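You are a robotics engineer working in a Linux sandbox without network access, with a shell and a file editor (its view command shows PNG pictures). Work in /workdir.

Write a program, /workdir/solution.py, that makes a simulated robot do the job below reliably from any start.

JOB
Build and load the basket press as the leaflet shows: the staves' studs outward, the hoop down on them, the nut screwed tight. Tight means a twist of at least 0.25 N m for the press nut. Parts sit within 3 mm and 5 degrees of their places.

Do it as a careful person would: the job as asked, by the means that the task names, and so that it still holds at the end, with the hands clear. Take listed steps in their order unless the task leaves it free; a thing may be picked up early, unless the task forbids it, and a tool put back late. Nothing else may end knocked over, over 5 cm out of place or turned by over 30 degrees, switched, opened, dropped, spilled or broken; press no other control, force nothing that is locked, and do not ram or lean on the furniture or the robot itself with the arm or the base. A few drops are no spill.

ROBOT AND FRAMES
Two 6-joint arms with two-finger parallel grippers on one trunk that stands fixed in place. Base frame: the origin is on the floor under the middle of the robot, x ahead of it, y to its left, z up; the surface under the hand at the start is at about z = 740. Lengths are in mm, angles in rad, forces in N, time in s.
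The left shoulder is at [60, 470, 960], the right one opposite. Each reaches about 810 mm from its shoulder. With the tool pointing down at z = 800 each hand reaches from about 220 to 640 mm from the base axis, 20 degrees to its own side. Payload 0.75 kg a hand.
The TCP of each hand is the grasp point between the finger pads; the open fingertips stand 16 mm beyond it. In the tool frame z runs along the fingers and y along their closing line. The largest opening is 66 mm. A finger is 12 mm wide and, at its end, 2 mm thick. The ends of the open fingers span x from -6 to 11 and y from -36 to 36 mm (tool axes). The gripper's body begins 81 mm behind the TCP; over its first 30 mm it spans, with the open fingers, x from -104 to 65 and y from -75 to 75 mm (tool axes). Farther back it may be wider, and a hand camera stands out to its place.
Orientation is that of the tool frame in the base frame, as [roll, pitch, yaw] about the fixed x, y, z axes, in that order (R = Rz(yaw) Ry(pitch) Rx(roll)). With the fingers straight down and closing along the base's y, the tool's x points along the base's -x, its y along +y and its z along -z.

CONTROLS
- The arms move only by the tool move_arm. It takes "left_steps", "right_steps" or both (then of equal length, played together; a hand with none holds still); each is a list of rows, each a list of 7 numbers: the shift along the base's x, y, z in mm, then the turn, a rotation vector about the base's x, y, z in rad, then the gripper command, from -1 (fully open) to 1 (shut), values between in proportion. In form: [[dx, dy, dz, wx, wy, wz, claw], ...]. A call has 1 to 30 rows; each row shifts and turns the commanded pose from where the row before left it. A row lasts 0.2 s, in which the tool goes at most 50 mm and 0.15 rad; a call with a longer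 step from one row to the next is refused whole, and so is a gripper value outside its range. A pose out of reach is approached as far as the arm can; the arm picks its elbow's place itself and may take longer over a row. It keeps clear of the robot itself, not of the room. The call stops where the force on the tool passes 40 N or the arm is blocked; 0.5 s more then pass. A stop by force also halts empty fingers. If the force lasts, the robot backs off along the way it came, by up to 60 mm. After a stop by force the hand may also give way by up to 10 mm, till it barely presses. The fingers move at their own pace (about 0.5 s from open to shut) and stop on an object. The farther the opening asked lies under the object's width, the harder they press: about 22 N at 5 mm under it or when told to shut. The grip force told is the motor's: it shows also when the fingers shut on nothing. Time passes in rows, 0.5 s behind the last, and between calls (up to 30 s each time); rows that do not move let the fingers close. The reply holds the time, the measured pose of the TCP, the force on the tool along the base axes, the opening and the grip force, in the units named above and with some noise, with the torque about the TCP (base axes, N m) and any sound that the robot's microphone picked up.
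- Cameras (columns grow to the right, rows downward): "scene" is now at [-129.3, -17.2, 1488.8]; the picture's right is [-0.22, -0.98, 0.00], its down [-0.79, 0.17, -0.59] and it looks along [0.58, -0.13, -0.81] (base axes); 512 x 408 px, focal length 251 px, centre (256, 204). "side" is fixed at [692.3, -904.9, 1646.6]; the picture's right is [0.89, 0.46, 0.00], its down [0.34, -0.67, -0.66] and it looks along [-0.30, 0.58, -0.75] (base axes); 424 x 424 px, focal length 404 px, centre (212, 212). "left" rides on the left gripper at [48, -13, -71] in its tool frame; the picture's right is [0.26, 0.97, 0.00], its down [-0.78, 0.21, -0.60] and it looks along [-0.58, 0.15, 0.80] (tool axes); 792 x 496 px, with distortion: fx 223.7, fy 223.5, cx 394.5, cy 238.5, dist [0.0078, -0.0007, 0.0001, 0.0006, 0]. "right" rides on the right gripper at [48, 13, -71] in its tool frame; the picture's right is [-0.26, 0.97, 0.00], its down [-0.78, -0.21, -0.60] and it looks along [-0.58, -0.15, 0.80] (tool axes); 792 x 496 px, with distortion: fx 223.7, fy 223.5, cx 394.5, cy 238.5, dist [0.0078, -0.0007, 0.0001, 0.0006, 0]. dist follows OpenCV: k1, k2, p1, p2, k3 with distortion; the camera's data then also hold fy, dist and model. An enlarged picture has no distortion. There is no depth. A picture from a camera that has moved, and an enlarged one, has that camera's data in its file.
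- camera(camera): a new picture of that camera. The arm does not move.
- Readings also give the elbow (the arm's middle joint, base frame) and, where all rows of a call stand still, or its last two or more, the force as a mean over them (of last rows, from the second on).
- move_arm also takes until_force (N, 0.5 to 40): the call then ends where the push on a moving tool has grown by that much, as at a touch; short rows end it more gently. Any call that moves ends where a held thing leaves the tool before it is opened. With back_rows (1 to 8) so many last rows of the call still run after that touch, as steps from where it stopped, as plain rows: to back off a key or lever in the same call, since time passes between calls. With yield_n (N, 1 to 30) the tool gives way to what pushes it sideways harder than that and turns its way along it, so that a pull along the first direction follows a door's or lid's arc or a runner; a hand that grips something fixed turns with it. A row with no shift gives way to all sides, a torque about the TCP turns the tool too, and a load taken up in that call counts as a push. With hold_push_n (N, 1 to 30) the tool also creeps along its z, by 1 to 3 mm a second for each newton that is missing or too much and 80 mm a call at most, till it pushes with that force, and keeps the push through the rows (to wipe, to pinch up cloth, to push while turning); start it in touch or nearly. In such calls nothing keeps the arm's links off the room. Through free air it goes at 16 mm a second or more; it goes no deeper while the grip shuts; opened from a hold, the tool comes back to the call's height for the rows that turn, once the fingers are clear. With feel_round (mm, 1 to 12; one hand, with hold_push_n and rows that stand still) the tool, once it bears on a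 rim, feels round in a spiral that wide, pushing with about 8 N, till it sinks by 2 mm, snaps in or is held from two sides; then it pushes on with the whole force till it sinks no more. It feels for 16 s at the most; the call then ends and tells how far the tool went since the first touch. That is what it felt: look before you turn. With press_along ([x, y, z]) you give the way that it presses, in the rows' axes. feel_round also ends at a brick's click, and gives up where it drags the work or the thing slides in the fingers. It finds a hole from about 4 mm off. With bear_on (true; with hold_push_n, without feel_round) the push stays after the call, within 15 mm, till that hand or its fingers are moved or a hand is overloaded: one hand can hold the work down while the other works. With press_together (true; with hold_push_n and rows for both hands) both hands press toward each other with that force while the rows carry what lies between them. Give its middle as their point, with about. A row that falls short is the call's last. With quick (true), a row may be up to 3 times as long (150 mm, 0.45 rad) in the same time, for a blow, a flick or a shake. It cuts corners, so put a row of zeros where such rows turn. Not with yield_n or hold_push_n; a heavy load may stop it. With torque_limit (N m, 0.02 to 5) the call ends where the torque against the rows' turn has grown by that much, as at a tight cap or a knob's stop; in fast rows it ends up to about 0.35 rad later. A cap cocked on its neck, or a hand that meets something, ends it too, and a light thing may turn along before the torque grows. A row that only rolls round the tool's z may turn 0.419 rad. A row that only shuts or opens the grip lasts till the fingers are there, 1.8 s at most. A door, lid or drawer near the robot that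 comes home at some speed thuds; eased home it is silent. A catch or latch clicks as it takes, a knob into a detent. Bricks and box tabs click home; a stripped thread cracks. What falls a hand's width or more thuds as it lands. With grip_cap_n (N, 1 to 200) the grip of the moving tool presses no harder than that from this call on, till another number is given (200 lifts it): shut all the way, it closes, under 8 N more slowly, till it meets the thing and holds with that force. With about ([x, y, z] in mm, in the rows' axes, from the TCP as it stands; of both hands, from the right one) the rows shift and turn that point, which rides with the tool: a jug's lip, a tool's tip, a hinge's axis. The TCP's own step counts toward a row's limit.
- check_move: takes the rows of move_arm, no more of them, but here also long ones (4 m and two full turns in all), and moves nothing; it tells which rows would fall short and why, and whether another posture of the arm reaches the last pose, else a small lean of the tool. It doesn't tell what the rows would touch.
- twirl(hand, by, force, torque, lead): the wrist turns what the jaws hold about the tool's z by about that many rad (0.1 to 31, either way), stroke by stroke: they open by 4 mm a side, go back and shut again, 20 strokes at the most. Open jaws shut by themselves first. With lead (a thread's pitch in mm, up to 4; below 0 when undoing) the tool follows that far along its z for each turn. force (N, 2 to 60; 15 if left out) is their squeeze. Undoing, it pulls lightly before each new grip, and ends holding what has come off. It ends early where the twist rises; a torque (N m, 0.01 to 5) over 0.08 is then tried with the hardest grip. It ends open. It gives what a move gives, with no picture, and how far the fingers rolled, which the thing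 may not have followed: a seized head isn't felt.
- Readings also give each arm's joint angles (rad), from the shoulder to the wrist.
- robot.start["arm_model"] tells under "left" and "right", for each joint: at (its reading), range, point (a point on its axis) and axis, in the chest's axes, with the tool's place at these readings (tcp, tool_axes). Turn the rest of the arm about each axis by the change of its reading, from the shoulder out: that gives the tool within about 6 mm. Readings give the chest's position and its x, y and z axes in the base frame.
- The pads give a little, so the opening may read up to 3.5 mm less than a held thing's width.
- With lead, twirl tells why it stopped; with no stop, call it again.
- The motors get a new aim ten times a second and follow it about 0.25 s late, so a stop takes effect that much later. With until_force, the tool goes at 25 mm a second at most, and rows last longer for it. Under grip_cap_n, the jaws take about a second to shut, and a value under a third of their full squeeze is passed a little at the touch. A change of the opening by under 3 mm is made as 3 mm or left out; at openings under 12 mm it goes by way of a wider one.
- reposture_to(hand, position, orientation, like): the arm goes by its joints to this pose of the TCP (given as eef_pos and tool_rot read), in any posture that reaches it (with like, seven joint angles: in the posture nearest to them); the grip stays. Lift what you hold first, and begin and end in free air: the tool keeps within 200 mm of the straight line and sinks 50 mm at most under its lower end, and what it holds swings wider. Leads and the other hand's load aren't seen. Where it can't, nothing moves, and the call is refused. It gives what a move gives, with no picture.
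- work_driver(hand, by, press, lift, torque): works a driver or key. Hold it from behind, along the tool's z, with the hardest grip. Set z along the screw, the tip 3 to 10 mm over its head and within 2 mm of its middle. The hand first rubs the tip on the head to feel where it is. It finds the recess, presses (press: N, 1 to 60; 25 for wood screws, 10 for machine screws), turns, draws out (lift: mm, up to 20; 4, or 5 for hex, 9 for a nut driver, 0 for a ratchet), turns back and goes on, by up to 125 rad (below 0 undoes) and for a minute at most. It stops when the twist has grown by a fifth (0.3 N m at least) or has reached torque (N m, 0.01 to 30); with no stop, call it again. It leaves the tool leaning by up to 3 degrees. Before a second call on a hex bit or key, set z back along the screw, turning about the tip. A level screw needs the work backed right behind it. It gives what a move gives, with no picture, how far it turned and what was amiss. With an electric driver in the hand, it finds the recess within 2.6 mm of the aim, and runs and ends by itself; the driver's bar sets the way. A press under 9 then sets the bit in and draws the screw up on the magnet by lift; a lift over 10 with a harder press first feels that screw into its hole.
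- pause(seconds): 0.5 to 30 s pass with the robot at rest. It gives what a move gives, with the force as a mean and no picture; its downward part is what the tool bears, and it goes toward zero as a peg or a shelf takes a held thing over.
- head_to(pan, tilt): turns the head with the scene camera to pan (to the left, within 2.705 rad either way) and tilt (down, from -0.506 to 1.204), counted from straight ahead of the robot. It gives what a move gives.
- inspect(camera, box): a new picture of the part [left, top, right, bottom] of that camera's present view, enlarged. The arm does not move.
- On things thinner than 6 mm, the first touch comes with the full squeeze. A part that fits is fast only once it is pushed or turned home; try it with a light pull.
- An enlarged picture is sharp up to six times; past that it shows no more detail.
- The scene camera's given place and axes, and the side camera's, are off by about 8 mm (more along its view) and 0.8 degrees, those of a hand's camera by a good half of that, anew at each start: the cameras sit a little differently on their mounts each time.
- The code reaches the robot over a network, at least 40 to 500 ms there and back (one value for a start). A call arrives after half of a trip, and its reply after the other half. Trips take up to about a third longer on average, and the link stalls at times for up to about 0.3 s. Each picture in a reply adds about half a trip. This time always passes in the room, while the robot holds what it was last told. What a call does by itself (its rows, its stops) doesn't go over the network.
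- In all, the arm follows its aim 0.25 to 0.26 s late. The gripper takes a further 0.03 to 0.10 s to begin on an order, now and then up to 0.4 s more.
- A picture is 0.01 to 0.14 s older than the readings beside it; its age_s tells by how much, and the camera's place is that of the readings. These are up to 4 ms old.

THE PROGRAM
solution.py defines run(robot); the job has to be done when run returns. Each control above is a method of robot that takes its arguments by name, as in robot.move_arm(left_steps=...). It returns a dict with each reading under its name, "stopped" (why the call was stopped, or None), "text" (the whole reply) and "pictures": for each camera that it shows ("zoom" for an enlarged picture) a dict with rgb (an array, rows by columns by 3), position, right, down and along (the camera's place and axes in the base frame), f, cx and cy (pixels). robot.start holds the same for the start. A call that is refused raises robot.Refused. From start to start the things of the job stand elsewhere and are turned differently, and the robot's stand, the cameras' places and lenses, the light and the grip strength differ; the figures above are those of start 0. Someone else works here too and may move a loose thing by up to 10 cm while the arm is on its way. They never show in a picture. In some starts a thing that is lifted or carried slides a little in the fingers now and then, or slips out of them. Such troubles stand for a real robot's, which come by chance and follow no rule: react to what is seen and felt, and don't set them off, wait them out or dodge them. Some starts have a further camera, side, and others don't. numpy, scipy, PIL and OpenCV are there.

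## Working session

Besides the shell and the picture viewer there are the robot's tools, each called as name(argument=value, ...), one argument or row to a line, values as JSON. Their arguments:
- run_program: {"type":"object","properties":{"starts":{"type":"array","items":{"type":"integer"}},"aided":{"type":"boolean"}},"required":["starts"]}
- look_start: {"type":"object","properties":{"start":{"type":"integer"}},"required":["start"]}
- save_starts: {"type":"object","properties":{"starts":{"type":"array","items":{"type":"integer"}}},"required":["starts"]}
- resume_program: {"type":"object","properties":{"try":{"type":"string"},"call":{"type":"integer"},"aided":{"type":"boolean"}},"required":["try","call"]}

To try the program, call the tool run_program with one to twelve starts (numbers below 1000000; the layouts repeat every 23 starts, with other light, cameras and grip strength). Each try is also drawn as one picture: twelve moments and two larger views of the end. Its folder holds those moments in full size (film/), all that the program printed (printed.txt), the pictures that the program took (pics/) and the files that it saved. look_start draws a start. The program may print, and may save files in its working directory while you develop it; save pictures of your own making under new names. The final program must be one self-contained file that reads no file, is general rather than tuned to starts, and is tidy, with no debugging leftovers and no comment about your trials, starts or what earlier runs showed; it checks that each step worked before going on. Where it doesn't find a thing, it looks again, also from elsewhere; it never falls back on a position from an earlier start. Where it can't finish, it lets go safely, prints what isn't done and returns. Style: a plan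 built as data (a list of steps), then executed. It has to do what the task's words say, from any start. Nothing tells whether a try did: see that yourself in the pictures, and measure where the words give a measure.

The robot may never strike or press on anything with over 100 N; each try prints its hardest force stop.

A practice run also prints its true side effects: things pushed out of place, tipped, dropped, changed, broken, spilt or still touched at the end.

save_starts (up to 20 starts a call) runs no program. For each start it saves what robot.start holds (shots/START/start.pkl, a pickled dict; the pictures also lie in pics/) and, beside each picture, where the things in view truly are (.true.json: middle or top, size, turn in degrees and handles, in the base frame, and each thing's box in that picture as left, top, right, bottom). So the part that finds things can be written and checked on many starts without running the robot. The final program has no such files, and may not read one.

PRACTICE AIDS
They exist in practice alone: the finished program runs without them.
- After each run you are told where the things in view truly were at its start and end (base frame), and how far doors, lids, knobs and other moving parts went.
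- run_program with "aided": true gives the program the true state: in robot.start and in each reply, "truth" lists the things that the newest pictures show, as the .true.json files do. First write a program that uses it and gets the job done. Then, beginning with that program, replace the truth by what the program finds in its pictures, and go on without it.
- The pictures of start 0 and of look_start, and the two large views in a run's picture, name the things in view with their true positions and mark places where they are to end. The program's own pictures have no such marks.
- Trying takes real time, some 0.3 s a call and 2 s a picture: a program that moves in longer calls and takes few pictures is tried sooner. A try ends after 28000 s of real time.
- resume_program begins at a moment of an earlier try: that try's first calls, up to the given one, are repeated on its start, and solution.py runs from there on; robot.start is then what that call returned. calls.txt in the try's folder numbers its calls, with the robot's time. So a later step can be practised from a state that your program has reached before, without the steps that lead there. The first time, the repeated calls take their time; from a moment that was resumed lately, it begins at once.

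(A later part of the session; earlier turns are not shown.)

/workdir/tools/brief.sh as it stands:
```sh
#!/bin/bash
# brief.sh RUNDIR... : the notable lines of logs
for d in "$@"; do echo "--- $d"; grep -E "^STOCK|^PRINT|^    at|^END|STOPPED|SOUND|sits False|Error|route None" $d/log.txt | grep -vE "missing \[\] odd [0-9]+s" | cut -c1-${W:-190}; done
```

run_program(
  starts=[52,54,55,58],
)

```text
start 52: the program ran to its end; ended at 1835 s after 844 calls; force stops 0; side effects: none; picture: runs/023_start52/film.png
truly, at the start (base frame, mm): oak stave middle [604.0, 101.0, 792.0], turned -113.0 degrees; oak stave middle [575.0, -106.0, 792.0], turned 119.0 degrees; oak stave middle [602.0, 298.0, 792.0], turned 23.0 degrees; oak stave middle [585.0, 157.0, 792.0], turned 156.0 degrees; oak stave middle [521.0, -22.0, 792.0], turned -165.0 degrees; oak stave middle [358.0, 74.0, 792.0], turned -165.0 degrees; oak stave middle [345.0, 133.0, 792.0], turned -134.0 degrees; oak stave middle [614.0, -174.0, 747.0], turned -108.0 degrees; iron hoop middle [510.0, -323.0, 748.0], turned -77.0 degrees; pomace parcel middle [336.0, -6.0, 780.0], turned 85.0 degrees; half board middle [365.0, -305.0, 753.0], turned -84.0 degrees; press block middle [254.0, -431.0, 753.0], turned -38.0 degrees; pomace parcel middle [348.0, 245.0, 780.0], turned 73.0 degrees; half board middle [344.0, -471.0, 753.0], turned -110.0 degrees; press block middle [582.0, -625.0, 753.0], turned 65.0 degrees; press nut middle [289.0, -241.0, 756.0], turned -87.0 degrees
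truly, at the end (base frame, mm): oak stave middle [370.0, -150.0, 842.0], turned -90.0 degrees; oak stave middle [430.0, -210.0, 842.0], turned 0.0 degrees; oak stave middle [472.0, -192.0, 842.0], turned 45.0 degrees; oak stave middle [388.0, -109.0, 842.0], turned -135.0 degrees; oak stave middle [430.0, -91.0, 842.0], turned 180.0 degrees; oak stave middle [472.0, -109.0, 842.0], turned 135.0 degrees; oak stave middle [489.0, -150.0, 842.0], turned 90.0 degrees; oak stave middle [388.0, -192.0, 842.0], turned -45.0 degrees; iron hoop middle [431.0, -150.0, 872.0], turned -90.0 degrees; pomace parcel middle [458.0, -151.0, 830.0], turned -90.0 degrees; half board middle [405.0, -150.0, 883.0], turned 90.0 degrees; press block middle [429.0, -128.0, 895.0], turned 90.0 degrees; pomace parcel middle [403.0, -148.0, 830.0], turned 90.0 degrees; half board middle [456.0, -150.0, 883.0], turned -90.0 degrees; press block middle [430.0, -171.0, 895.0], turned 89.0 degrees; press nut middle [430.0, -150.0, 924.0], turned 17.0 degrees
Trouble: the hoop cannot be brought to its place
The press is built and the nut is tight.

start 54: the program ran to its end; ended at 1862 s after 884 calls; force stops 1, the hardest at 40 N; side effects: none; picture: runs/023_start54/film.png
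truly, at the start (base frame, mm): oak stave middle [597.0, 382.0, 792.0], turned -80.0 degrees; oak stave middle [576.0, 171.0, 792.0], turned -54.0 degrees; oak stave middle [618.0, -59.0, 747.0], turned -81.0 degrees; oak stave middle [250.0, -28.0, 792.0], turned 175.0 degrees; oak stave middle [607.0, 111.0, 792.0], turned 131.0 degrees; oak stave middle [573.0, 12.0, 792.0], turned 145.0 degrees; oak stave middle [630.0, 281.0, 792.0], turned 20.0 degrees; oak stave middle [437.0, 72.0, 792.0], turned -179.0 degrees; iron hoop middle [545.0, -263.0, 748.0], turned 81.0 degrees; pomace parcel middle [328.0, 188.0, 780.0], turned -178.0 degrees; half board middle [333.0, -197.0, 753.0], turned -117.0 degrees; press block middle [318.0, -573.0, 753.0], turned -124.0 degrees; pomace parcel middle [281.0, 308.0, 780.0], turned 128.0 degrees; half board middle [372.0, -336.0, 753.0], turned 122.0 degrees; press block middle [473.0, -415.0, 753.0], turned -51.0 degrees; press nut middle [373.0, 313.0, 756.0], turned -2.0 degrees
truly, at the end (base frame, mm): oak stave middle [489.0, -50.0, 842.0], turned 90.0 degrees; oak stave middle [472.0, -92.0, 842.0], turned 45.0 degrees; oak stave middle [388.0, -91.0, 842.0], turned -45.0 degrees; oak stave middle [430.0, 9.0, 842.0], turned 180.0 degrees; oak stave middle [371.0, -50.0, 842.0], turned -90.0 degrees; oak stave middle [430.0, -109.0, 842.0], turned 0.0 degrees; oak stave middle [388.0, -8.0, 842.0], turned -135.0 degrees; oak stave middle [473.0, -8.0, 842.0], turned 135.0 degrees; iron hoop middle [430.0, -49.0, 872.0], turned 90.0 degrees; pomace parcel middle [458.0, -50.0, 830.0], turned -90.0 degrees; half board middle [456.0, -50.0, 883.0], turned -90.0 degrees; press block middle [431.0, -72.0, 895.0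], turned 87.0 degrees; pomace parcel middle [403.0, -47.0, 830.0], turned 89.0 degrees; half board middle [406.0, -50.0, 883.0], turned 89.0 degrees; press block middle [430.0, -28.0, 895.0], turned -90.0 degrees; press nut middle [430.0, -50.0, 924.0], turned 30.0 degrees
Trouble: the right arm was stopped on its way: stopped in row 21 (right hand): the force o
The press is built and the nut is tight.

start 55: the program ran to its end; ended at 2188 s after 895 calls; force stops 1, the hardest at 54 N; side effects: none; picture: runs/023_start55/film.png
truly, at the start (base frame, mm): oak stave middle [567.0, -67.0, 792.0], turned 53.0 degrees; oak stave middle [298.0, 75.0, 792.0], turned -101.0 degrees; oak stave middle [642.0, -179.0, 792.0], turned 126.0 degrees; oak stave middle [341.0, 141.0, 792.0], turned 168.0 degrees; oak stave middle [430.0, 285.0, 792.0], turned 143.0 degrees; oak stave middle [664.0, 216.0, 792.0], turned -39.0 degrees; oak stave middle [406.0, -23.0, 792.0], turned 159.0 degrees; oak stave middle [598.0, 337.0, 792.0], turned -18.0 degrees; iron hoop middle [546.0, -390.0, 748.0], turned 30.0 degrees; pomace parcel middle [400.0, 53.0, 780.0], turned -87.0 degrees; half board middle [335.0, -164.0, 753.0], turned 110.0 degrees; press block middle [342.0, -621.0, 753.0], turned -4.0 degrees; pomace parcel middle [353.0, 285.0, 780.0], turned 108.0 degrees; half board middle [434.0, -598.0, 753.0], turned -103.0 degrees; press block middle [352.0, -376.0, 753.0], turned 164.0 degrees; press nut middle [315.0, -6.0, 756.0], turned 64.0 degrees
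truly, at the end (base frame, mm): oak stave middle [567.0, -67.0, 792.0], turned 53.0 degrees; oak stave middle [298.0, 75.0, 792.0], turned -101.0 degrees; oak stave middle [642.0, -179.0, 792.0], turned 126.0 degrees; oak stave middle [341.0, 141.0, 792.0], turned 168.0 degrees; oak stave middle [430.0, 285.0, 792.0], turned 143.0 degrees; oak stave middle [664.0, 216.0, 792.0], turned -39.0 degrees; oak stave middle [370.0, -87.0, 754.0], turned 153.0 degrees; oak stave middle [598.0, 337.0, 792.0], turned -18.0 degrees; iron hoop middle [546.0, -390.0, 748.0], turned 30.0 degrees; pomace parcel middle [454.0, -2.0, 768.0], turned -105.0 degrees; half board middle [335.0, -164.0, 753.0], turned 111.0 degrees; press block middle [342.0, -621.0, 753.0], turned -4.0 degrees; pomace parcel middle [508.0, -152.0, 830.0], turned -90.0 degrees; half board middle [434.0, -598.0, 753.0], turned -103.0 degrees; press block middle [352.0, -376.0, 753.0], turned 164.0 degrees; press nut middle [315.0, -6.0, 756.0], turned 64.0 degrees
Trouble: the parcel is not seen well in the fingers
Trouble: the left arm was stopped on its way: stopped in row 17 (left hand): the force on 
Trouble: the parcel is not seen well in the fingers
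Trouble: no parcel can be reached
Trouble: no parcel can be reached
Trouble: no parcel can be reached
Trouble: no parcel can be reached
Trouble: no parcel can be reached
Not done: load the parcels; stand the staves in their slots, studs outward; lower the hoop onto the

start 58: the program ran to its end; ended at 1198 s after 551 calls; force stops 0; side effects: none; picture: runs/023_start58/film.png
truly, at the start (base frame, mm): oak stave middle [450.0, 383.0, 792.0], turned -115.0 degrees; oak stave middle [638.0, 216.0, 792.0], turned -8.0 degrees; oak stave middle [357.0, 153.0, 792.0], turned -162.0 degrees; oak stave middle [569.0, -197.0, 792.0], turned -84.0 degrees; oak stave middle [584.0, 71.0, 792.0], turned -53.0 degrees; oak stave middle [662.0, -8.0, 792.0], turned 3.0 degrees; oak stave middle [433.0, 252.0, 792.0], turned 64.0 degrees; oak stave middle [629.0, 411.0, 792.0], turned -33.0 degrees; iron hoop middle [701.0, -367.0, 748.0], turned 121.0 degrees; pomace parcel middle [332.0, 29.0, 780.0], turned -161.0 degrees; half board middle [503.0, -304.0, 753.0], turned -41.0 degrees; press block middle [346.0, -293.0, 753.0], turned -163.0 degrees; pomace parcel middle [334.0, 277.0, 780.0], turned -118.0 degrees; half board middle [487.0, -544.0, 753.0], turned 37.0 degrees; press block middle [354.0, -407.0, 753.0], turned 56.0 degrees; press nut middle [376.0, -151.0, 756.0], turned 74.0 degrees
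truly, at the end (base frame, mm): oak stave middle [539.0, -50.0, 842.0], turned 90.0 degrees; oak stave middle [421.0, -50.0, 842.0], turned -90.0 degrees; oak stave middle [480.0, 9.0, 842.0], turned -180.0 degrees; oak stave middle [438.0, -8.0, 842.0], turned -135.0 degrees; oak stave middle [480.0, -110.0, 842.0], turned 0.0 degrees; oak stave middle [662.0, -8.0, 792.0], turned 3.0 degrees; oak stave middle [522.0, -8.0, 842.0], turned 135.0 degrees; oak stave middle [522.0, -92.0, 842.0], turned 45.0 degrees; iron hoop middle [701.0, -367.0, 748.0], turned 121.0 degrees; pomace parcel middle [507.0, -51.0, 830.0], turned -90.0 degrees; half board middle [503.0, -304.0, 753.0], turned -41.0 degrees; press block middle [346.0, -293.0, 753.0], turned -163.0 degrees; pomace parcel middle [453.0, -49.0, 830.0], turned 90.0 degrees; half board middle [487.0, -544.0, 753.0], turned 37.0 degrees; press block middle [354.0, -407.0, 753.0], turned 56.0 degrees; press nut middle [376.0, -151.0, 756.0], turned 74.0 degrees
Trouble: no stave can be reached
Trouble: no stave can be reached
Trouble: no stave can be reached
Trouble: no stave can be reached
Trouble: no stave can be reached
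Not done: stand the staves in their slots, studs outward; lower the hoop onto the studs; lay in the
```

```bash
cd /workdir; tools/brief.sh runs/023_* | grep -v "torque grew"
```

```text
--- runs/023_start52
      route None 1.4s
      route None 1.0s
PRINT Trouble: the hoop cannot be brought to its place
    at approach < fill < attempt
PRINT The press is built and the nut is tight.
END 844 calls t=1835 real 1061
--- runs/023_start54
STOCK 1 9 views missing [] odd stave[601. 383. 739.]~stave[ 1. -1. -1.  0. -0. 14.] stave[573. 171. 742.]~stave[  1.   5.   2.   1.  -0. 162.] 32s
      route None 1.7s
      sits False [ 3.6  2.1  0.4 -0.1  0.1  0.4]
   STOPPED 830 stopped in row 21 (right hand): the force on the tool passed its limit at 40 N (the readings are from after the stop); the commanded pose is now the measured one
PRINT Trouble: the right arm was stopped on its way: stopped in row 21 (right hand): the force on the tool passed its limit at 40 N (the readings are from after the stop); the commanded pose
    at sweep < travel < tighten < attempt
   STOPPED 873 stopped in row 22 (right hand): the arm was blocked (hand on something outside); the commanded pose is now the measured one
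   STOPPED 874 stopped in row 8 (right hand): the arm was blocked (hand on something outside); the commanded pose is now the measured one
   STOPPED 875 stopped in row 8 (right hand): the arm was blocked (hand on something outside); the commanded pose is now the measured one
   STOPPED 876 stopped in row 7 (right hand): the arm was blocked (hand on something outside); the commanded pose is now the measured one
   STOPPED 877 stopped in row 7 (right hand): the arm was blocked (hand on something outside); the commanded pose is now the measured one
PRINT The press is built and the nut is tight.
END 884 calls t=1862 real 1089
--- runs/023_start55
PRINT Trouble: the parcel is not seen well in the fingers
    at in_hand < pick < fill < attempt
   STOPPED 110 stopped in row 20 (right hand): the held thing left the tool; the commanded pose is now the measured one
STOCK 2 9 views missing ['parcel'] odd stave[389. -45. 748.]~board[  93.  -91.    8.   39.  -97. -105.] 19s
STOCK 3 17 views missing ['parcel'] odd stave[389. -45. 749.]~board[  93.  -91.    9.   39.  -97. -105.] stave[ 644. -183.  735.]~stave[  6.   1.  -5.   0.   0. -17.] 38s
STOCK 4 16 views missing ['parcel', 'stave'] odd stave[389. -45. 748.]~board[  93.  -91.    8.   40.  -97. -105.] 37s
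   STOPPED 213 stopped in row 17 (left hand): the force on the tool passed its limit at 54 N (the readings are from after the stop); the commanded pose is now the measured one
PRINT Trouble: the left arm was stopped on its way: stopped in row 17 (left hand): the force on the tool passed its limit at 54 N (the readings are from after the stop); the commanded pose i
    at sweep < travel < set_down < fill < attempt
STOCK 5 9 views missing ['parcel'] odd stave[390. -45. 748.]~board[  93.  -92.    8.   40.  -97. -105.] 22s
STOCK 6 17 views missing ['parcel'] odd stave[389. -45. 748.]~board[  93.  -92.    8.   39.  -97. -105.] 40s
STOCK 7 17 views missing ['parcel'] odd stave[389. -45. 748.]~board[  93.  -91.    8.   39.  -97. -105.] 30s
      sits False [ 0.7 -2.   0.6 -0.  -0.1  0.7]
PRINT Trouble: the parcel is not seen well in the fingers
    at in_hand < pick < fill < attempt
STOCK 8 8 views missing ['parcel'] odd parcel[ 503. -155.  790.]~stave[109.   4.  50.   0.   0.  38.] stave[655. 211. 743.]~stave[  4.  12.   3.  -0.   0. 152.] stave[390. -45. 748.]~board[ 
STOCK 9 16 views missing ['parcel'] odd stave[390. -45. 748.]~board[  93.  -92.    8.   39.  -97. -105.] parcel[ 502. -155.  790.]~stave[109.   4.  50.   0.   0.  38.] 39s
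STOCK 10 17 views missing ['parcel', 'stave'] odd stave[389. -45. 748.]~board[  93.  -92.    8.   39.  -97. -105.] parcel[ 503. -155.  790.]~stave[109.   4.  50.   0.   0.  38.] 39s
PRINT Trouble: no parcel can be reached
    at choose < fill < attempt
STOCK 11 9 views missing ['parcel', 'stave'] odd stave[595. 334. 743.]~stave[   2.    6.    3.    1.    1. -180.] stave[389. -45. 748.]~board[  93.  -91.    8.   39.  -97. -105.] 20s
STOCK 12 16 views missing ['parcel', 'stave'] odd stave[389. -45. 748.]~board[  93.  -91.    8.   39.  -97. -105.] 37s
STOCK 13 17 views missing ['parcel'] odd stave[390. -45. 748.]~board[  93.  -92.    8.   39.  -97. -105.] 35s
PRINT Trouble: no parcel can be reached
    at choose < fill < attempt
STOCK 14 9 views missing ['parcel'] odd stave[389. -45. 749.]~board[  93.  -91.    9.   39.  -97. -105.] stave[566. -72. 738.]~stave[ 5.  5. -2.  0. -0. 16.] 20s
STOCK 15 17 views missing ['parcel', 'stave'] odd stave[389. -45. 749.]~board[  94.  -91.    9.   39.  -97. -105.] stave[ 644. -183.  735.]~stave[  6.   1.  -5.  -0.  -0. -17.] 35s
STOCK 16 16 views missing ['parcel', 'stave', 'stave'] odd stave[389. -45. 748.]~board[  93.  -92.    8.   39.  -97. -105.] 33s
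PRINT Trouble: no parcel can be reached
    at choose < fill < attempt
STOCK 17 9 views missing ['parcel'] odd stave[390. -44. 748.]~board[  94.  -92.    8.   40.  -97. -105.] 20s
STOCK 18 17 views missing ['parcel'] odd stave[389. -45. 748.]~board[  94.  -92.    8.   39.  -97. -105.] 37s
STOCK 19 17 views missing ['parcel'] odd stave[389. -45. 749.]~board[  94.  -91.    9.   39.  -97. -105.] stave[ 644. -183.  735.]~stave[  6.   1.  -5.   0.  -0. -17.] 33s
PRINT Trouble: no parcel can be reached
    at choose < fill < attempt
STOCK 20 8 views missing ['parcel'] odd stave[390. -45. 748.]~board[  93.  -92.    8.   39.  -97. -106.] stave[745. 238. 743.]~stave[-49. -65.   3. -83.  26. -27.] 18s
STOCK 21 16 views missing ['parcel'] odd stave[390. -45. 748.]~board[  94.  -92.    8.   39.  -97. -105.] 35s
STOCK 22 17 views missing ['parcel'] odd stave[390. -45. 748.]~board[  94.  -92.    8.   39.  -97. -105.] 35s
PRINT Trouble: no parcel can be reached
    at choose < fill < attempt
PRINT Not done: load the parcels; stand the staves in their slots, studs outward; lower the hoop onto the studs; lay in the half boards; lay on the blocks; set the nut on the spindle; screw 
END 895 calls t=2188 real 1688
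--- runs/023_start58
STOCK 1 9 views missing [] odd hoop[ 702. -379.  738.]~hoop[-12.   6.  -2.   0.  -0. 179.] board[ 486. -555.  737.]~board[-8. -9. -3. -0.  0. -1.] 30s
PRINT Trouble: no stave can be reached
    at choose < fill < attempt
PRINT Trouble: no stave can be reached
    at choose < fill < attempt
PRINT Trouble: no stave can be reached
    at choose < fill < attempt
PRINT Trouble: no stave can be reached
    at choose < fill < attempt
STOCK 5 9 views missing [] odd hoop[ 702. -380.  737.]~hoop[-12.   7.  -3.   1.  -0. 179.] 17s
PRINT Trouble: no stave can be reached
    at choose < fill < attempt
PRINT Not done: stand the staves in their slots, studs outward; lower the hoop onto the studs; lay in the half boards; lay on the blocks; set the nut on the spindle; screw the nut tight
END 551 calls t=1198 real 726
```

```bash
cd /workdir && f(){ cut -c1-${W:-190} | sed 's/  */ /g'; }; sed -n '/fill parcel 1/,/STOCK 2/p' runs/023_start55/log.txt | f; grep -B8 -A3 "STOPPED 213" runs/023_start55/log.txt | f; grep -B12 -A3 "not seen well" runs/023_start55/log.txt | tail -16 | f; ls runs/023_start55/o01[01]*
```

```text
## 97 fill parcel 1 t=221
== 97 parcel 1 right from [397. 49. 740.] to [ 503. -155. 790.] more 0 cost 1.6 w 36.4 pad [15. 0. 71.] lean 30 swivel 0.00 1.3s
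 102 locate 0.76/122 [-0.4 0.3 -0.2 0.9 0.2 0.1]
 grip 107 w 36.3 F [-1.4 -2.4 3.1]
 109 in_hand 0.41/227 [-0.2 -0.2 1.1 -0.3 -0.2 -0.1] | 0.61/62 [ 5.1 1.4 3.4 0.9 -4.2 -1.7] | 0.55/59 [ 7.1 0.2 4.3 -1.5 3.6 3.3] | 0.29/51 [-2.7 3.1 -0.9 0.1 0.2 -3. ]
PRINT Trouble: the parcel is not seen well in the fingers
 at in_hand < pick < fill < attempt
 STOPPED 110 stopped in row 20 (right hand): the held thing left the tool; the commanded pose is now the measured one
STOCK 2 9 views missing ['parcel'] odd stave[389. -45. 748.]~board[ 93. -91. 8. 39. -97. -105.] 19s
 STOPPED 110 stopped in row 20 (right hand): the held thing left the tool; the commanded pose is now the measured one
STOCK 2 9 views missing ['parcel'] odd stave[389. -45. 748.]~board[ 93. -91. 8. 39. -97. -105.] 19s
STOCK 3 17 views missing ['parcel'] odd stave[389. -45. 749.]~board[ 93. -91. 9. 39. -97. -105.] stave[ 644. -183. 735.]~stave[ 6. 1. -5. 0. 0. -17.] 38s
STOCK 4 16 views missing ['parcel', 'stave'] odd stave[389. -45. 748.]~board[ 93. -91. 8. 40. -97. -105.] 37s
== 203 parcel 1 left from [352. 281. 740.] to [400. 40. 740.] more 1 cost 3.2 w 36.4 pad [ 0. 0. 71.] lean 1 swivel 0.00 0.9s
 206 locate 0.78/168 [ 0.4 0.1 0.5 -0.1 0.5 -0.1]
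 grip 209 w 36.4 F [-0.2 0.3 8.1]
 211 in_hand 0.71/133 [-0.1 -0.7 0.7 -0.5 -1. -0.3]
 STOPPED 213 stopped in row 17 (left hand): the force on the tool passed its limit at 54 N (the readings are from after the stop); the commanded pose is now the measured one
PRINT Trouble: the left arm was stopped on its way: stopped in row 17 (left hand): the force on the tool passed its limit at 54 N (the readings are from after the stop); the commanded pose i
 at sweep < travel < set_down < fill < attempt
STOCK 5 9 views missing ['parcel'] odd stave[390. -45. 748.]~board[ 93. -92. 8. 40. -97. -105.] 22s
 364 gauge 0.80/99 [-0.3 0. 3.2 -1.5 -3.3 -0.3] | 0.83/372 [-0.2 -0.2 -0.2 0.1 0.2 0.1]
 off [ 5.4 16. 24.2 1. -3.9 0. ] held [ 4.8 1.8 -4.4 1.6 -3.8 0.1] w 36.3 F [ 6.6 3. -2.2]
 370 gauge 0.78/98 [-0. 0.3 -0.2 -0.4 -0. -0.1] | 0.81/378 [-0.1 -0.2 -0.2 0. 0.2 0. ]
 off [ 0.2 0.2 9.4 0.2 -0.1 0.4] held [ 4.9 2.5 -4.2 2. -3.8 0.1] w 36.3 F [ 0.6 0.1 -0.1]
 372 gauge 0.76/105 [ 0.3 0.3 0.2 0.6 -0.7 -0. ] | 0.81/382 [-0.2 0.1 -0.2 0.1 0.1 0. ]
 off [ 0.5 -0.6 0.8 -0.4 -0.4 0.7] held [ 5.4 2. -4.5 1.4 -4.5 0.4] w 36.3 F [-3.1 -1.3 3. ]
 377 confirm 0.83/374 [-0.1 -0.1 0.1 0.1 0.2 -0. ] | 0.86/156 [ 0.6 -1.9 0.6 -0. -0.1 0.7]
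 sits False [ 0.7 -2. 0.6 -0. -0.1 0.7]
== 377 parcel 1 right from [ 501. -155. 791.] to [ 503. -155. 790.] more 0 cost 3.8 w 36.4 pad [15. 0. 71.] lean 30 swivel 0.22 0.5s
 380 locate 0.52/211 [ 0. 1.6 -1.3 -0.2 -0.1 0.3]
 grip 383 w 40.7 F [ 0.7 -0.4 5. ]
 385 in_hand 0.23/235 [ 0.1 0.7 -4.2 0.7 0.7 1.8] | 0.30/57 [ 1.4 -2.3 1.8 -1.2 -1. 3. ] | 0.30/64 [ 3.7 -2. 2.9 -0.7 1.2 2.6] | 0.31/67 [ 4. -2.7 3.7 0.2 3. 0.5]
PRINT Trouble: the parcel is not seen well in the fingers
 at in_hand < pick < fill < attempt
STOCK 8 8 views missing ['parcel'] odd parcel[ 503. -155. 790.]~stave[109. 4. 50. 0. 0. 38.] stave[655. 211. 743.]~stave[ 4. 12. 3. -0. 0. 152.] stave[390. -45. 748.]~board[ 
STOCK 9 16 views missing ['parcel'] odd stave[390. -45. 748.]~board[ 93. -92. 8. 39. -97. -105.] parcel[ 502. -155. 790.]~stave[109. 4. 50. 0. 0. 38.] 39s
runs/023_start55/o0102_locate.jpg
runs/023_start55/o0109_in_hand.jpg
runs/023_start55/o0109b_in_hand.jpg
```

```bash
cd /workdir; ls; wc -l src/*
```

```text
__pycache__
core.py
dev
pics
runs
shots
solution.py
src
start0
tools
v
  165 src/1_geo.py
  120 src/2_parts.py
  180 src/3_views.py
  182 src/4_find.py
  250 src/5_arms.py
  118 src/6_rig.py
  220 src/7_plan.py
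  132 src/8_survey.py
  318 src/9_job.py
 1685 total
```

```bash
cd /workdir; cat src/9_job.py
```

```text
# ---------------------------------------------------------------- the job

SEATED = (2, 2, 1, 0.015, 0.015, 0.04)             # how a part that was let go may stand from its seat


def rest_of(thing):
    """The way of lying on the bench that is nearest to a thing's pose."""
    return max(KINDS[thing.kind].rests, key=lambda rest: rest[2, :3] @ thing.where[2, :3])


def holds(arm):
    """Whether the fingers are still kept apart by their load."""
    return arm.load is not None and arm.width > 0.4 * arm.load.grasp.width


class Job(Survey):
    """The steps of building the press."""

    # ------------------------------------------------------------ choosing

    def open_seats(self, kind):
        """The numbers of the empty seats, the one farthest from the right shoulder first."""
        taken = [thing.seat for thing in self.things if thing.kind == kind]
        reach = length((self.press @ KINDS[kind].seats - self.right.shoulder)[:, :2, 3])
        return [k for k in np.argsort(-reach) if k not in taken]

    def choose(self, kind, seat):
        """The best next move toward filling a seat, and how many more moves the part needs after it."""
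        seats = self.press @ KINDS[kind].seats[seat] @ KINDS[kind].twins
        loose = [thing for thing in self.things if thing.kind == kind and thing.seat is None]
        loose = [thing for thing in loose if overlap(thing.body(), (thing.shape, seats[0]))] or loose
        goals = {thing: (seats, np.zeros(len(seats))) for thing in loose}
        best, bound = None, np.inf
        for more in range(3):
            for thing in loose:
                obstacles, tired = self.obstacles(thing), 1.5 * thing.moves * more
                if bound < (RELAY + 0.5 + 3 * (more > 1)) * more + tired or not len(goals[thing][0]):
                    continue
                if more:
                    rest = SAME if more == 1 else rest_of(thing)
                    found = [resting_places(arm, kind, rest, *goals[thing], obstacles, self.bench) for arm in self.arms]
                    goals[thing] = [np.concatenate(column) for column in zip(*found)]
                places, costs = goals[thing]
                for arm in self.arms if len(places) else ():
                    move = best_move(arm, thing, places, costs + tired, obstacles, bound)
                    if move:
                        best, bound = (move, more), move.cost
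        if not best:
            raise Trouble(f"no {kind} can be reached")
        return best

    # ------------------------------------------------------------ looking

    def locate(self, arm, thing):
        """Find a loose thing anew with the hand camera; tells how well its model fits."""
        view = self.look(arm, thing.corners(), 18)
        screens = [(*other.body(), 1) for other in self.things if other is not thing] + [(*self.fixtures()[0], 1)]
        fit = hunt(view, [thing.body()], thing.frame(), (5, 5, 1.5, 0.01, 0.01, 0.06), screens)
        if fit.share > 0.4:
            thing.where = fit.motion @ thing.where
            thing.where = facing([view.reduced(2)], thing, screens, 15)
        return fit.share

    def in_hand(self, arm, view, screens=()):
        """Measure how the load sits in the fingers; it may have slid down or swung about their closing line."""
        thing, tool = arm.load.thing, arm.tool()
        if not holds(arm):
            raise Trouble(f"the {thing.kind} has left the fingers")
        pads = tool @ shift(*PAD)

        def fitted(picture, where, *effort):
            fit = align([picture], [(thing.shape, where)], pads, IN_HAND, screens, *effort)
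            return fit._replace(motion=fit.motion @ where)

        def support(fit):
            return (fit.share - 0.3) * fit.count

        best = fitted(view, tool @ arm.load.held, (16, 8, 4))
        if best.share < 0.52:
            small = view.reduced(3)
            fits = [fitted(small, pads @ turn("y", swing) @ inv(pads) @ shift(z=-slide) @ tool @ arm.load.held, (8, 4), 16)
                    for swing, slide in product(np.arange(-8, 9) * 0.14, (0, 7, 14))]
            best = max(best, *(fitted(view, fit.motion, (8, 4)) for fit in sorted(fits, key=support)[-4:]), key=support)
        if best.share < 0.42 or support(best) < 14:
            raise Trouble(f"the {thing.kind} is not seen well in the fingers")
        thing.where, arm.load = best.motion, arm.load._replace(held=inv(tool) @ best.motion)

    def gauge(self, arm, seat):
        """Look at the load and the press together; gives the seat as it lies for this arm here."""
        thing = arm.load.thing
        thing.where = arm.tool() @ arm.load.held
        view = self.look(arm, thing.corners(), 22)
        self.in_hand(arm, view, [(*body, 0.5) for body in self.assembly()])
        return self.seen_seat(view, thing, seat)

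    def seen_seat(self, view, thing, seat):
        """A seat as it lies in a view of the press, with a thing before it."""
        fit = align([view], self.assembly(), seat, (1.5, 1.5, 0.7, 0.004, 0.004, 0.004), [(*thing.body(), 1.5)])
        return fit.motion @ seat if fit.share > 0.3 else seat

    # ------------------------------------------------------------ handling

    def pick(self, move):
        """Take a thing up; tells False if it stands elsewhere than planned for."""
        arm, thing, planned = move.arm, move.thing, move.thing.where
        grasp = KINDS[thing.kind].grasps[move.grasp]
        opening = spread_for(grasp, move.swivel)
        self.travel(arm, backed(swivelled(planned @ grasp.pose, move.swivel)), opening + 16)
        if self.locate(arm, thing) < 0.4:
            raise Trouble(f"a {thing.kind} is not where it was")
        if apart(thing.shape, planned, thing.where) > 8:
            return False
        tool = swivelled(thing.where @ grasp.pose, move.swivel)
        self.glide(arm, backed(tool, 26), opening=opening)
        self.settle(arm, backed(tool, 26), PAD, 1.5)
        self.settle(arm, tool, PAD, 1.2, 1.2, step=4)
        self.grip(arm, 0)
        arm.tried.add((thing.kind, move.grasp))
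        arm.load = Load(thing, grasp, inv(grasp.pose), tool)
        self.glide(arm, shift(z=25) @ tool)
        self.in_hand(arm, self.look(arm, carry(arm.tool() @ arm.load.held, thing.shape.corners)))
        return True

    def holding(self, arm, goal, *offset):
        """The tool's pose that holds the load at an offset from a goal, if the hand has room at that goal."""
        tool = goal @ inv(arm.load.held)
        if (within_reach(arm.solve(tool)) < -0.06
                or np.isinf(crowding(arm, tool, arm.width, self.obstacles(arm.load.thing), -1.5))):
            raise Trouble(f"the {arm.load.thing.kind} has shifted too far in the fingers")
        return goal @ shift(*offset) @ inv(arm.load.held)

    def release(self, arm):
        thing, grasp, held, _ = arm.load
        thing.where, arm.load = arm.tool() @ held, None
        self.relax(arm)
        self.grip(arm, grasp.width + 2 * LET_GO)
        self.glide(arm, backed(arm.tool(), 22), step=4)
        self.glide(arm, backed(arm.tool(), 26), opening=grasp.width + 2 * grasp.gap + 16)

    def set_down(self, arm, goal):
        """Stand the load on the bench."""
        thing = arm.load.thing
        self.travel(arm, self.holding(arm, goal, 0, 0, 25))
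        self.in_hand(arm, self.look(arm, carry(arm.tool() @ arm.load.held, thing.shape.corners)))
        self.glide(arm, self.holding(arm, goal, 0, 0, 7), step=5)
        goal = shift(*(arm.tool() @ arm.load.held - goal)[:2, 3]) @ goal
        self.glide(arm, self.holding(arm, goal, 0, 0, -3), step=2, free=False)
        self.release(arm)
        thing.where = goal
        if self.locate(arm, thing) < 0.4:
            raise Trouble(f"the {thing.kind} does not stand where it was set down")

    def approach(self, arm, seat):
        """Bring the load to the first free entry of its seat."""
        thing, obstacles = arm.load.thing, self.obstacles(arm.load.thing)
        for entry in KINDS[thing.kind].entries:
            q = arm.solve(self.holding(arm, seat, *entry))
            if within_reach(q) > -0.03 and clearance(arm, q[None], arm.width, obstacles, arm.load) > 4:
                stops = route(arm, q, arm.width, obstacles)
                if stops is not None:
                    return self.sweep(arm, stops)
        raise Trouble(f"the {thing.kind} cannot be brought to its place")

    def insert(self, arm, seat):
        """Lower the load into its seat; where it meets a rim or ends up aside, lift it and aim anew."""
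        thing = arm.load.thing
        kind, sole = KINDS[thing.kind], thing.shape.corners[thing.shape.corners[:, 2] < 1]
        levels = [*np.arange(kind.gate - 7, 1, -10), -1.5]
        goal, hover = self.gauge(arm, seat), kind.gate + 5
        for _ in range(14):
            self.settle(arm, self.holding(arm, goal, 0, 0, hover), arm.load.held[:3, 3], kind.slack, step=5)
            for height in [height for height in levels if height < hover]:
                self.glide(arm, self.holding(arm, goal, 0, 0, height), step=3, free=False)
                goal = self.gauge(arm, seat)
                miss = inv(goal) @ thing.where
                if miss[2, 3] > max(height + 5, 4.5) or carry(miss, sole)[:, 2].max() > max(height, 0) + 8:
                    hover = kind.gate + 5
                    break
            else:
                if length(miss[:2, 3]) < kind.play and abs(miss[1, 0]) < 0.06:
                    return
                hover = 5
            self.glide(arm, shift(z=hover + 3 - miss[2, 3]) @ arm.tool(), step=5, free=False)
            goal = self.gauge(arm, seat)
        raise Trouble(f"the {thing.kind} does not go into its place")

    def confirm(self, arm, thing, seat):
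        """Look at a part that was let go in its seat; tells whether it sits there."""
        view = self.look(arm, thing.corners(), 22)
        goal = self.seen_seat(view, thing, seat)
        fit = align([view], [(thing.shape, goal)], goal @ shift(*thing.shape.middle), SEATED,
                    [(*body, 0.5) for body in self.assembly()], (16, 8, 4))
        if fit.share < 0.3:
            raise Trouble(f"the {thing.kind} is not seen in its place")
        miss = inv(goal) @ fit.motion @ goal
        sits = (length((carry(miss, thing.shape.middle) - thing.shape.middle)[:2]) < KINDS[thing.kind].leeway
                and miss[2, 3] < 3 and length(untwist(miss)[3:]) < 0.06)
        thing.where = seat @ (levelled(miss, 0) if sits else miss)
        return sits

    def fill(self, kind, left):
        """Seat parts of a kind till so many seats are left, by way of the bench where one grasp will not do."""
        for _ in range(10):
            seats = self.open_seats(kind)
            if len(seats) <= left:
                return
            move, more = self.choose(kind, seats[0])
            if self.pick(move):
                if more:
                    self.set_down(move.arm, move.goal)
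                else:
                    self.approach(move.arm, move.goal)
                    self.insert(move.arm, move.goal)
                    self.release(move.arm)
                    move.thing.seat = seats[0] if self.confirm(move.arm, move.thing, move.goal) else None
                move.thing.moves += 1
                move.arm.tried.clear()
        raise Trouble(f"a {kind} does not get to its place")

    def tighten(self):
        """Screw the nut down by half turns till it bears on the blocks with the twist asked for."""
        arm, nut = self.right, next(thing for thing in self.things if thing.kind == "nut")
        opening, idle = HUB_GRASP.width + 2 * HUB_GRASP.gap, [0.1]
        for _ in range(40):
            self.travel(arm, backed(stroke(arm, nut.where)[0], 30), opening)
            if self.locate(arm, nut) < 0.3:
                raise Trouble("the nut is not on the spindle")
            local = inv(self.press) @ nut.where
            nut.where = self.press @ levelled(local, local[2, 3])
            tools = stroke(arm, nut.where)
            self.settle(arm, tools[0], PAD, 1.5, 1.5, step=4)
            self.grip(arm, 0)
            before, goal = arm.q[5], np.median(idle) + TIGHT
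            aims = arm.solve(shift(z=-2.5) @ tools) - arm.lag.at(arm.q, 0)
            if self.play(arm, [*aims[1:], aims[-1]], torque_limit=0.3):
                for _ in range(25):
                    if arm.torque < goal and arm.aim[5] < JOINT_HIGH[5]:
                        self.play(arm, [arm.aim + (0, 0, 0, 0, 0, 0.015)] * 2)
            else:
                idle.append(min(arm.torque, 0.3))
            twist_felt, turned = arm.torque, arm.q[5] - before
            self.relax(arm)
            self.grip(arm, opening)
            self.glide(arm, backed(arm.tool(), 30), step=5)
            nut.where = nut.where @ turn("z", -turned) @ shift(z=-turned * PITCH / (2 * PI))
            if twist_felt >= goal:
                if local[2, 3] > NUT_HOME + 4:
                    raise Trouble("the nut has seized above the blocks")
                return
        raise Trouble("the nut does not draw tight")

    # ------------------------------------------------------------ after trouble

    def let_go(self):
        """Put what a hand still holds back where it was taken; open the hand and draw it back."""
        for arm in self.arms:
            if holds(arm):
                self.glide(arm, raised(arm, arm.tool()), step=5, free=False)
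                self.travel(arm, raised(arm, arm.load.origin))
                if holds(arm):
                    self.lower(arm, arm.load.origin)
            if arm.load or arm.tool()[2, 3] < BENCH + SPINDLE + 30:
                arm.load = None
                self.relax(arm)
                self.grip(arm, max(arm.opening, arm.width + 2 * LET_GO))
                self.glide(arm, backed(arm.tool(), 35), step=5, free=False)

    def attempt(self, action, arguments):
        """Carry out a step; after trouble, free the hands, look anew and try again. Tells if it is done."""
        for tries in range(TRIES):
            try:
                if tries:
                    self.let_go()
                    if self.bench:
                        self.take_stock()
                getattr(self, action)(*arguments)
                return True
            except (Trouble, self.robot.Refused) as trouble:
                print(f"Trouble: {trouble}")
        return False

    def withdraw(self):
        for action in (self.let_go, self.let_go, self.park):
            try:
                action()
            except (Trouble, self.robot.Refused) as trouble:
                print(f"Trouble: {trouble}")


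def seating(words, kind):
    """A step for each seat of a kind of part."""
    return [(words, "fill", kind, left) for left in reversed(range(len(KINDS[kind].seats)))]


TRIES = 5
PLAN = [
    ("find the press", "find_fixtures"),
    ("calibrate the cameras and arms", "calibrate"),
    ("find the parts", "take_stock"),
    *seating("load the parcels", "parcel"),
    *seating("stand the staves in their slots, studs outward", "stave"),
    *seating("lower the hoop onto the studs", "hoop"),
    *seating("lay in the half boards", "board"),
    *seating("lay on the blocks", "block"),
    *seating("set the nut on the spindle", "nut"),
    ("screw the nut tight", "tighten"),
]


def run(robot, job=None):
    job = job or Job(robot)
    for number, (_, action, *arguments) in enumerate(PLAN):
        if not job.attempt(action, arguments):
            print("Not done:", "; ".join(dict.fromkeys(step[0] for step in PLAN[number:])))
            break
    else:
        print("The press is built and the nut is tight.")
    job.withdraw()
```

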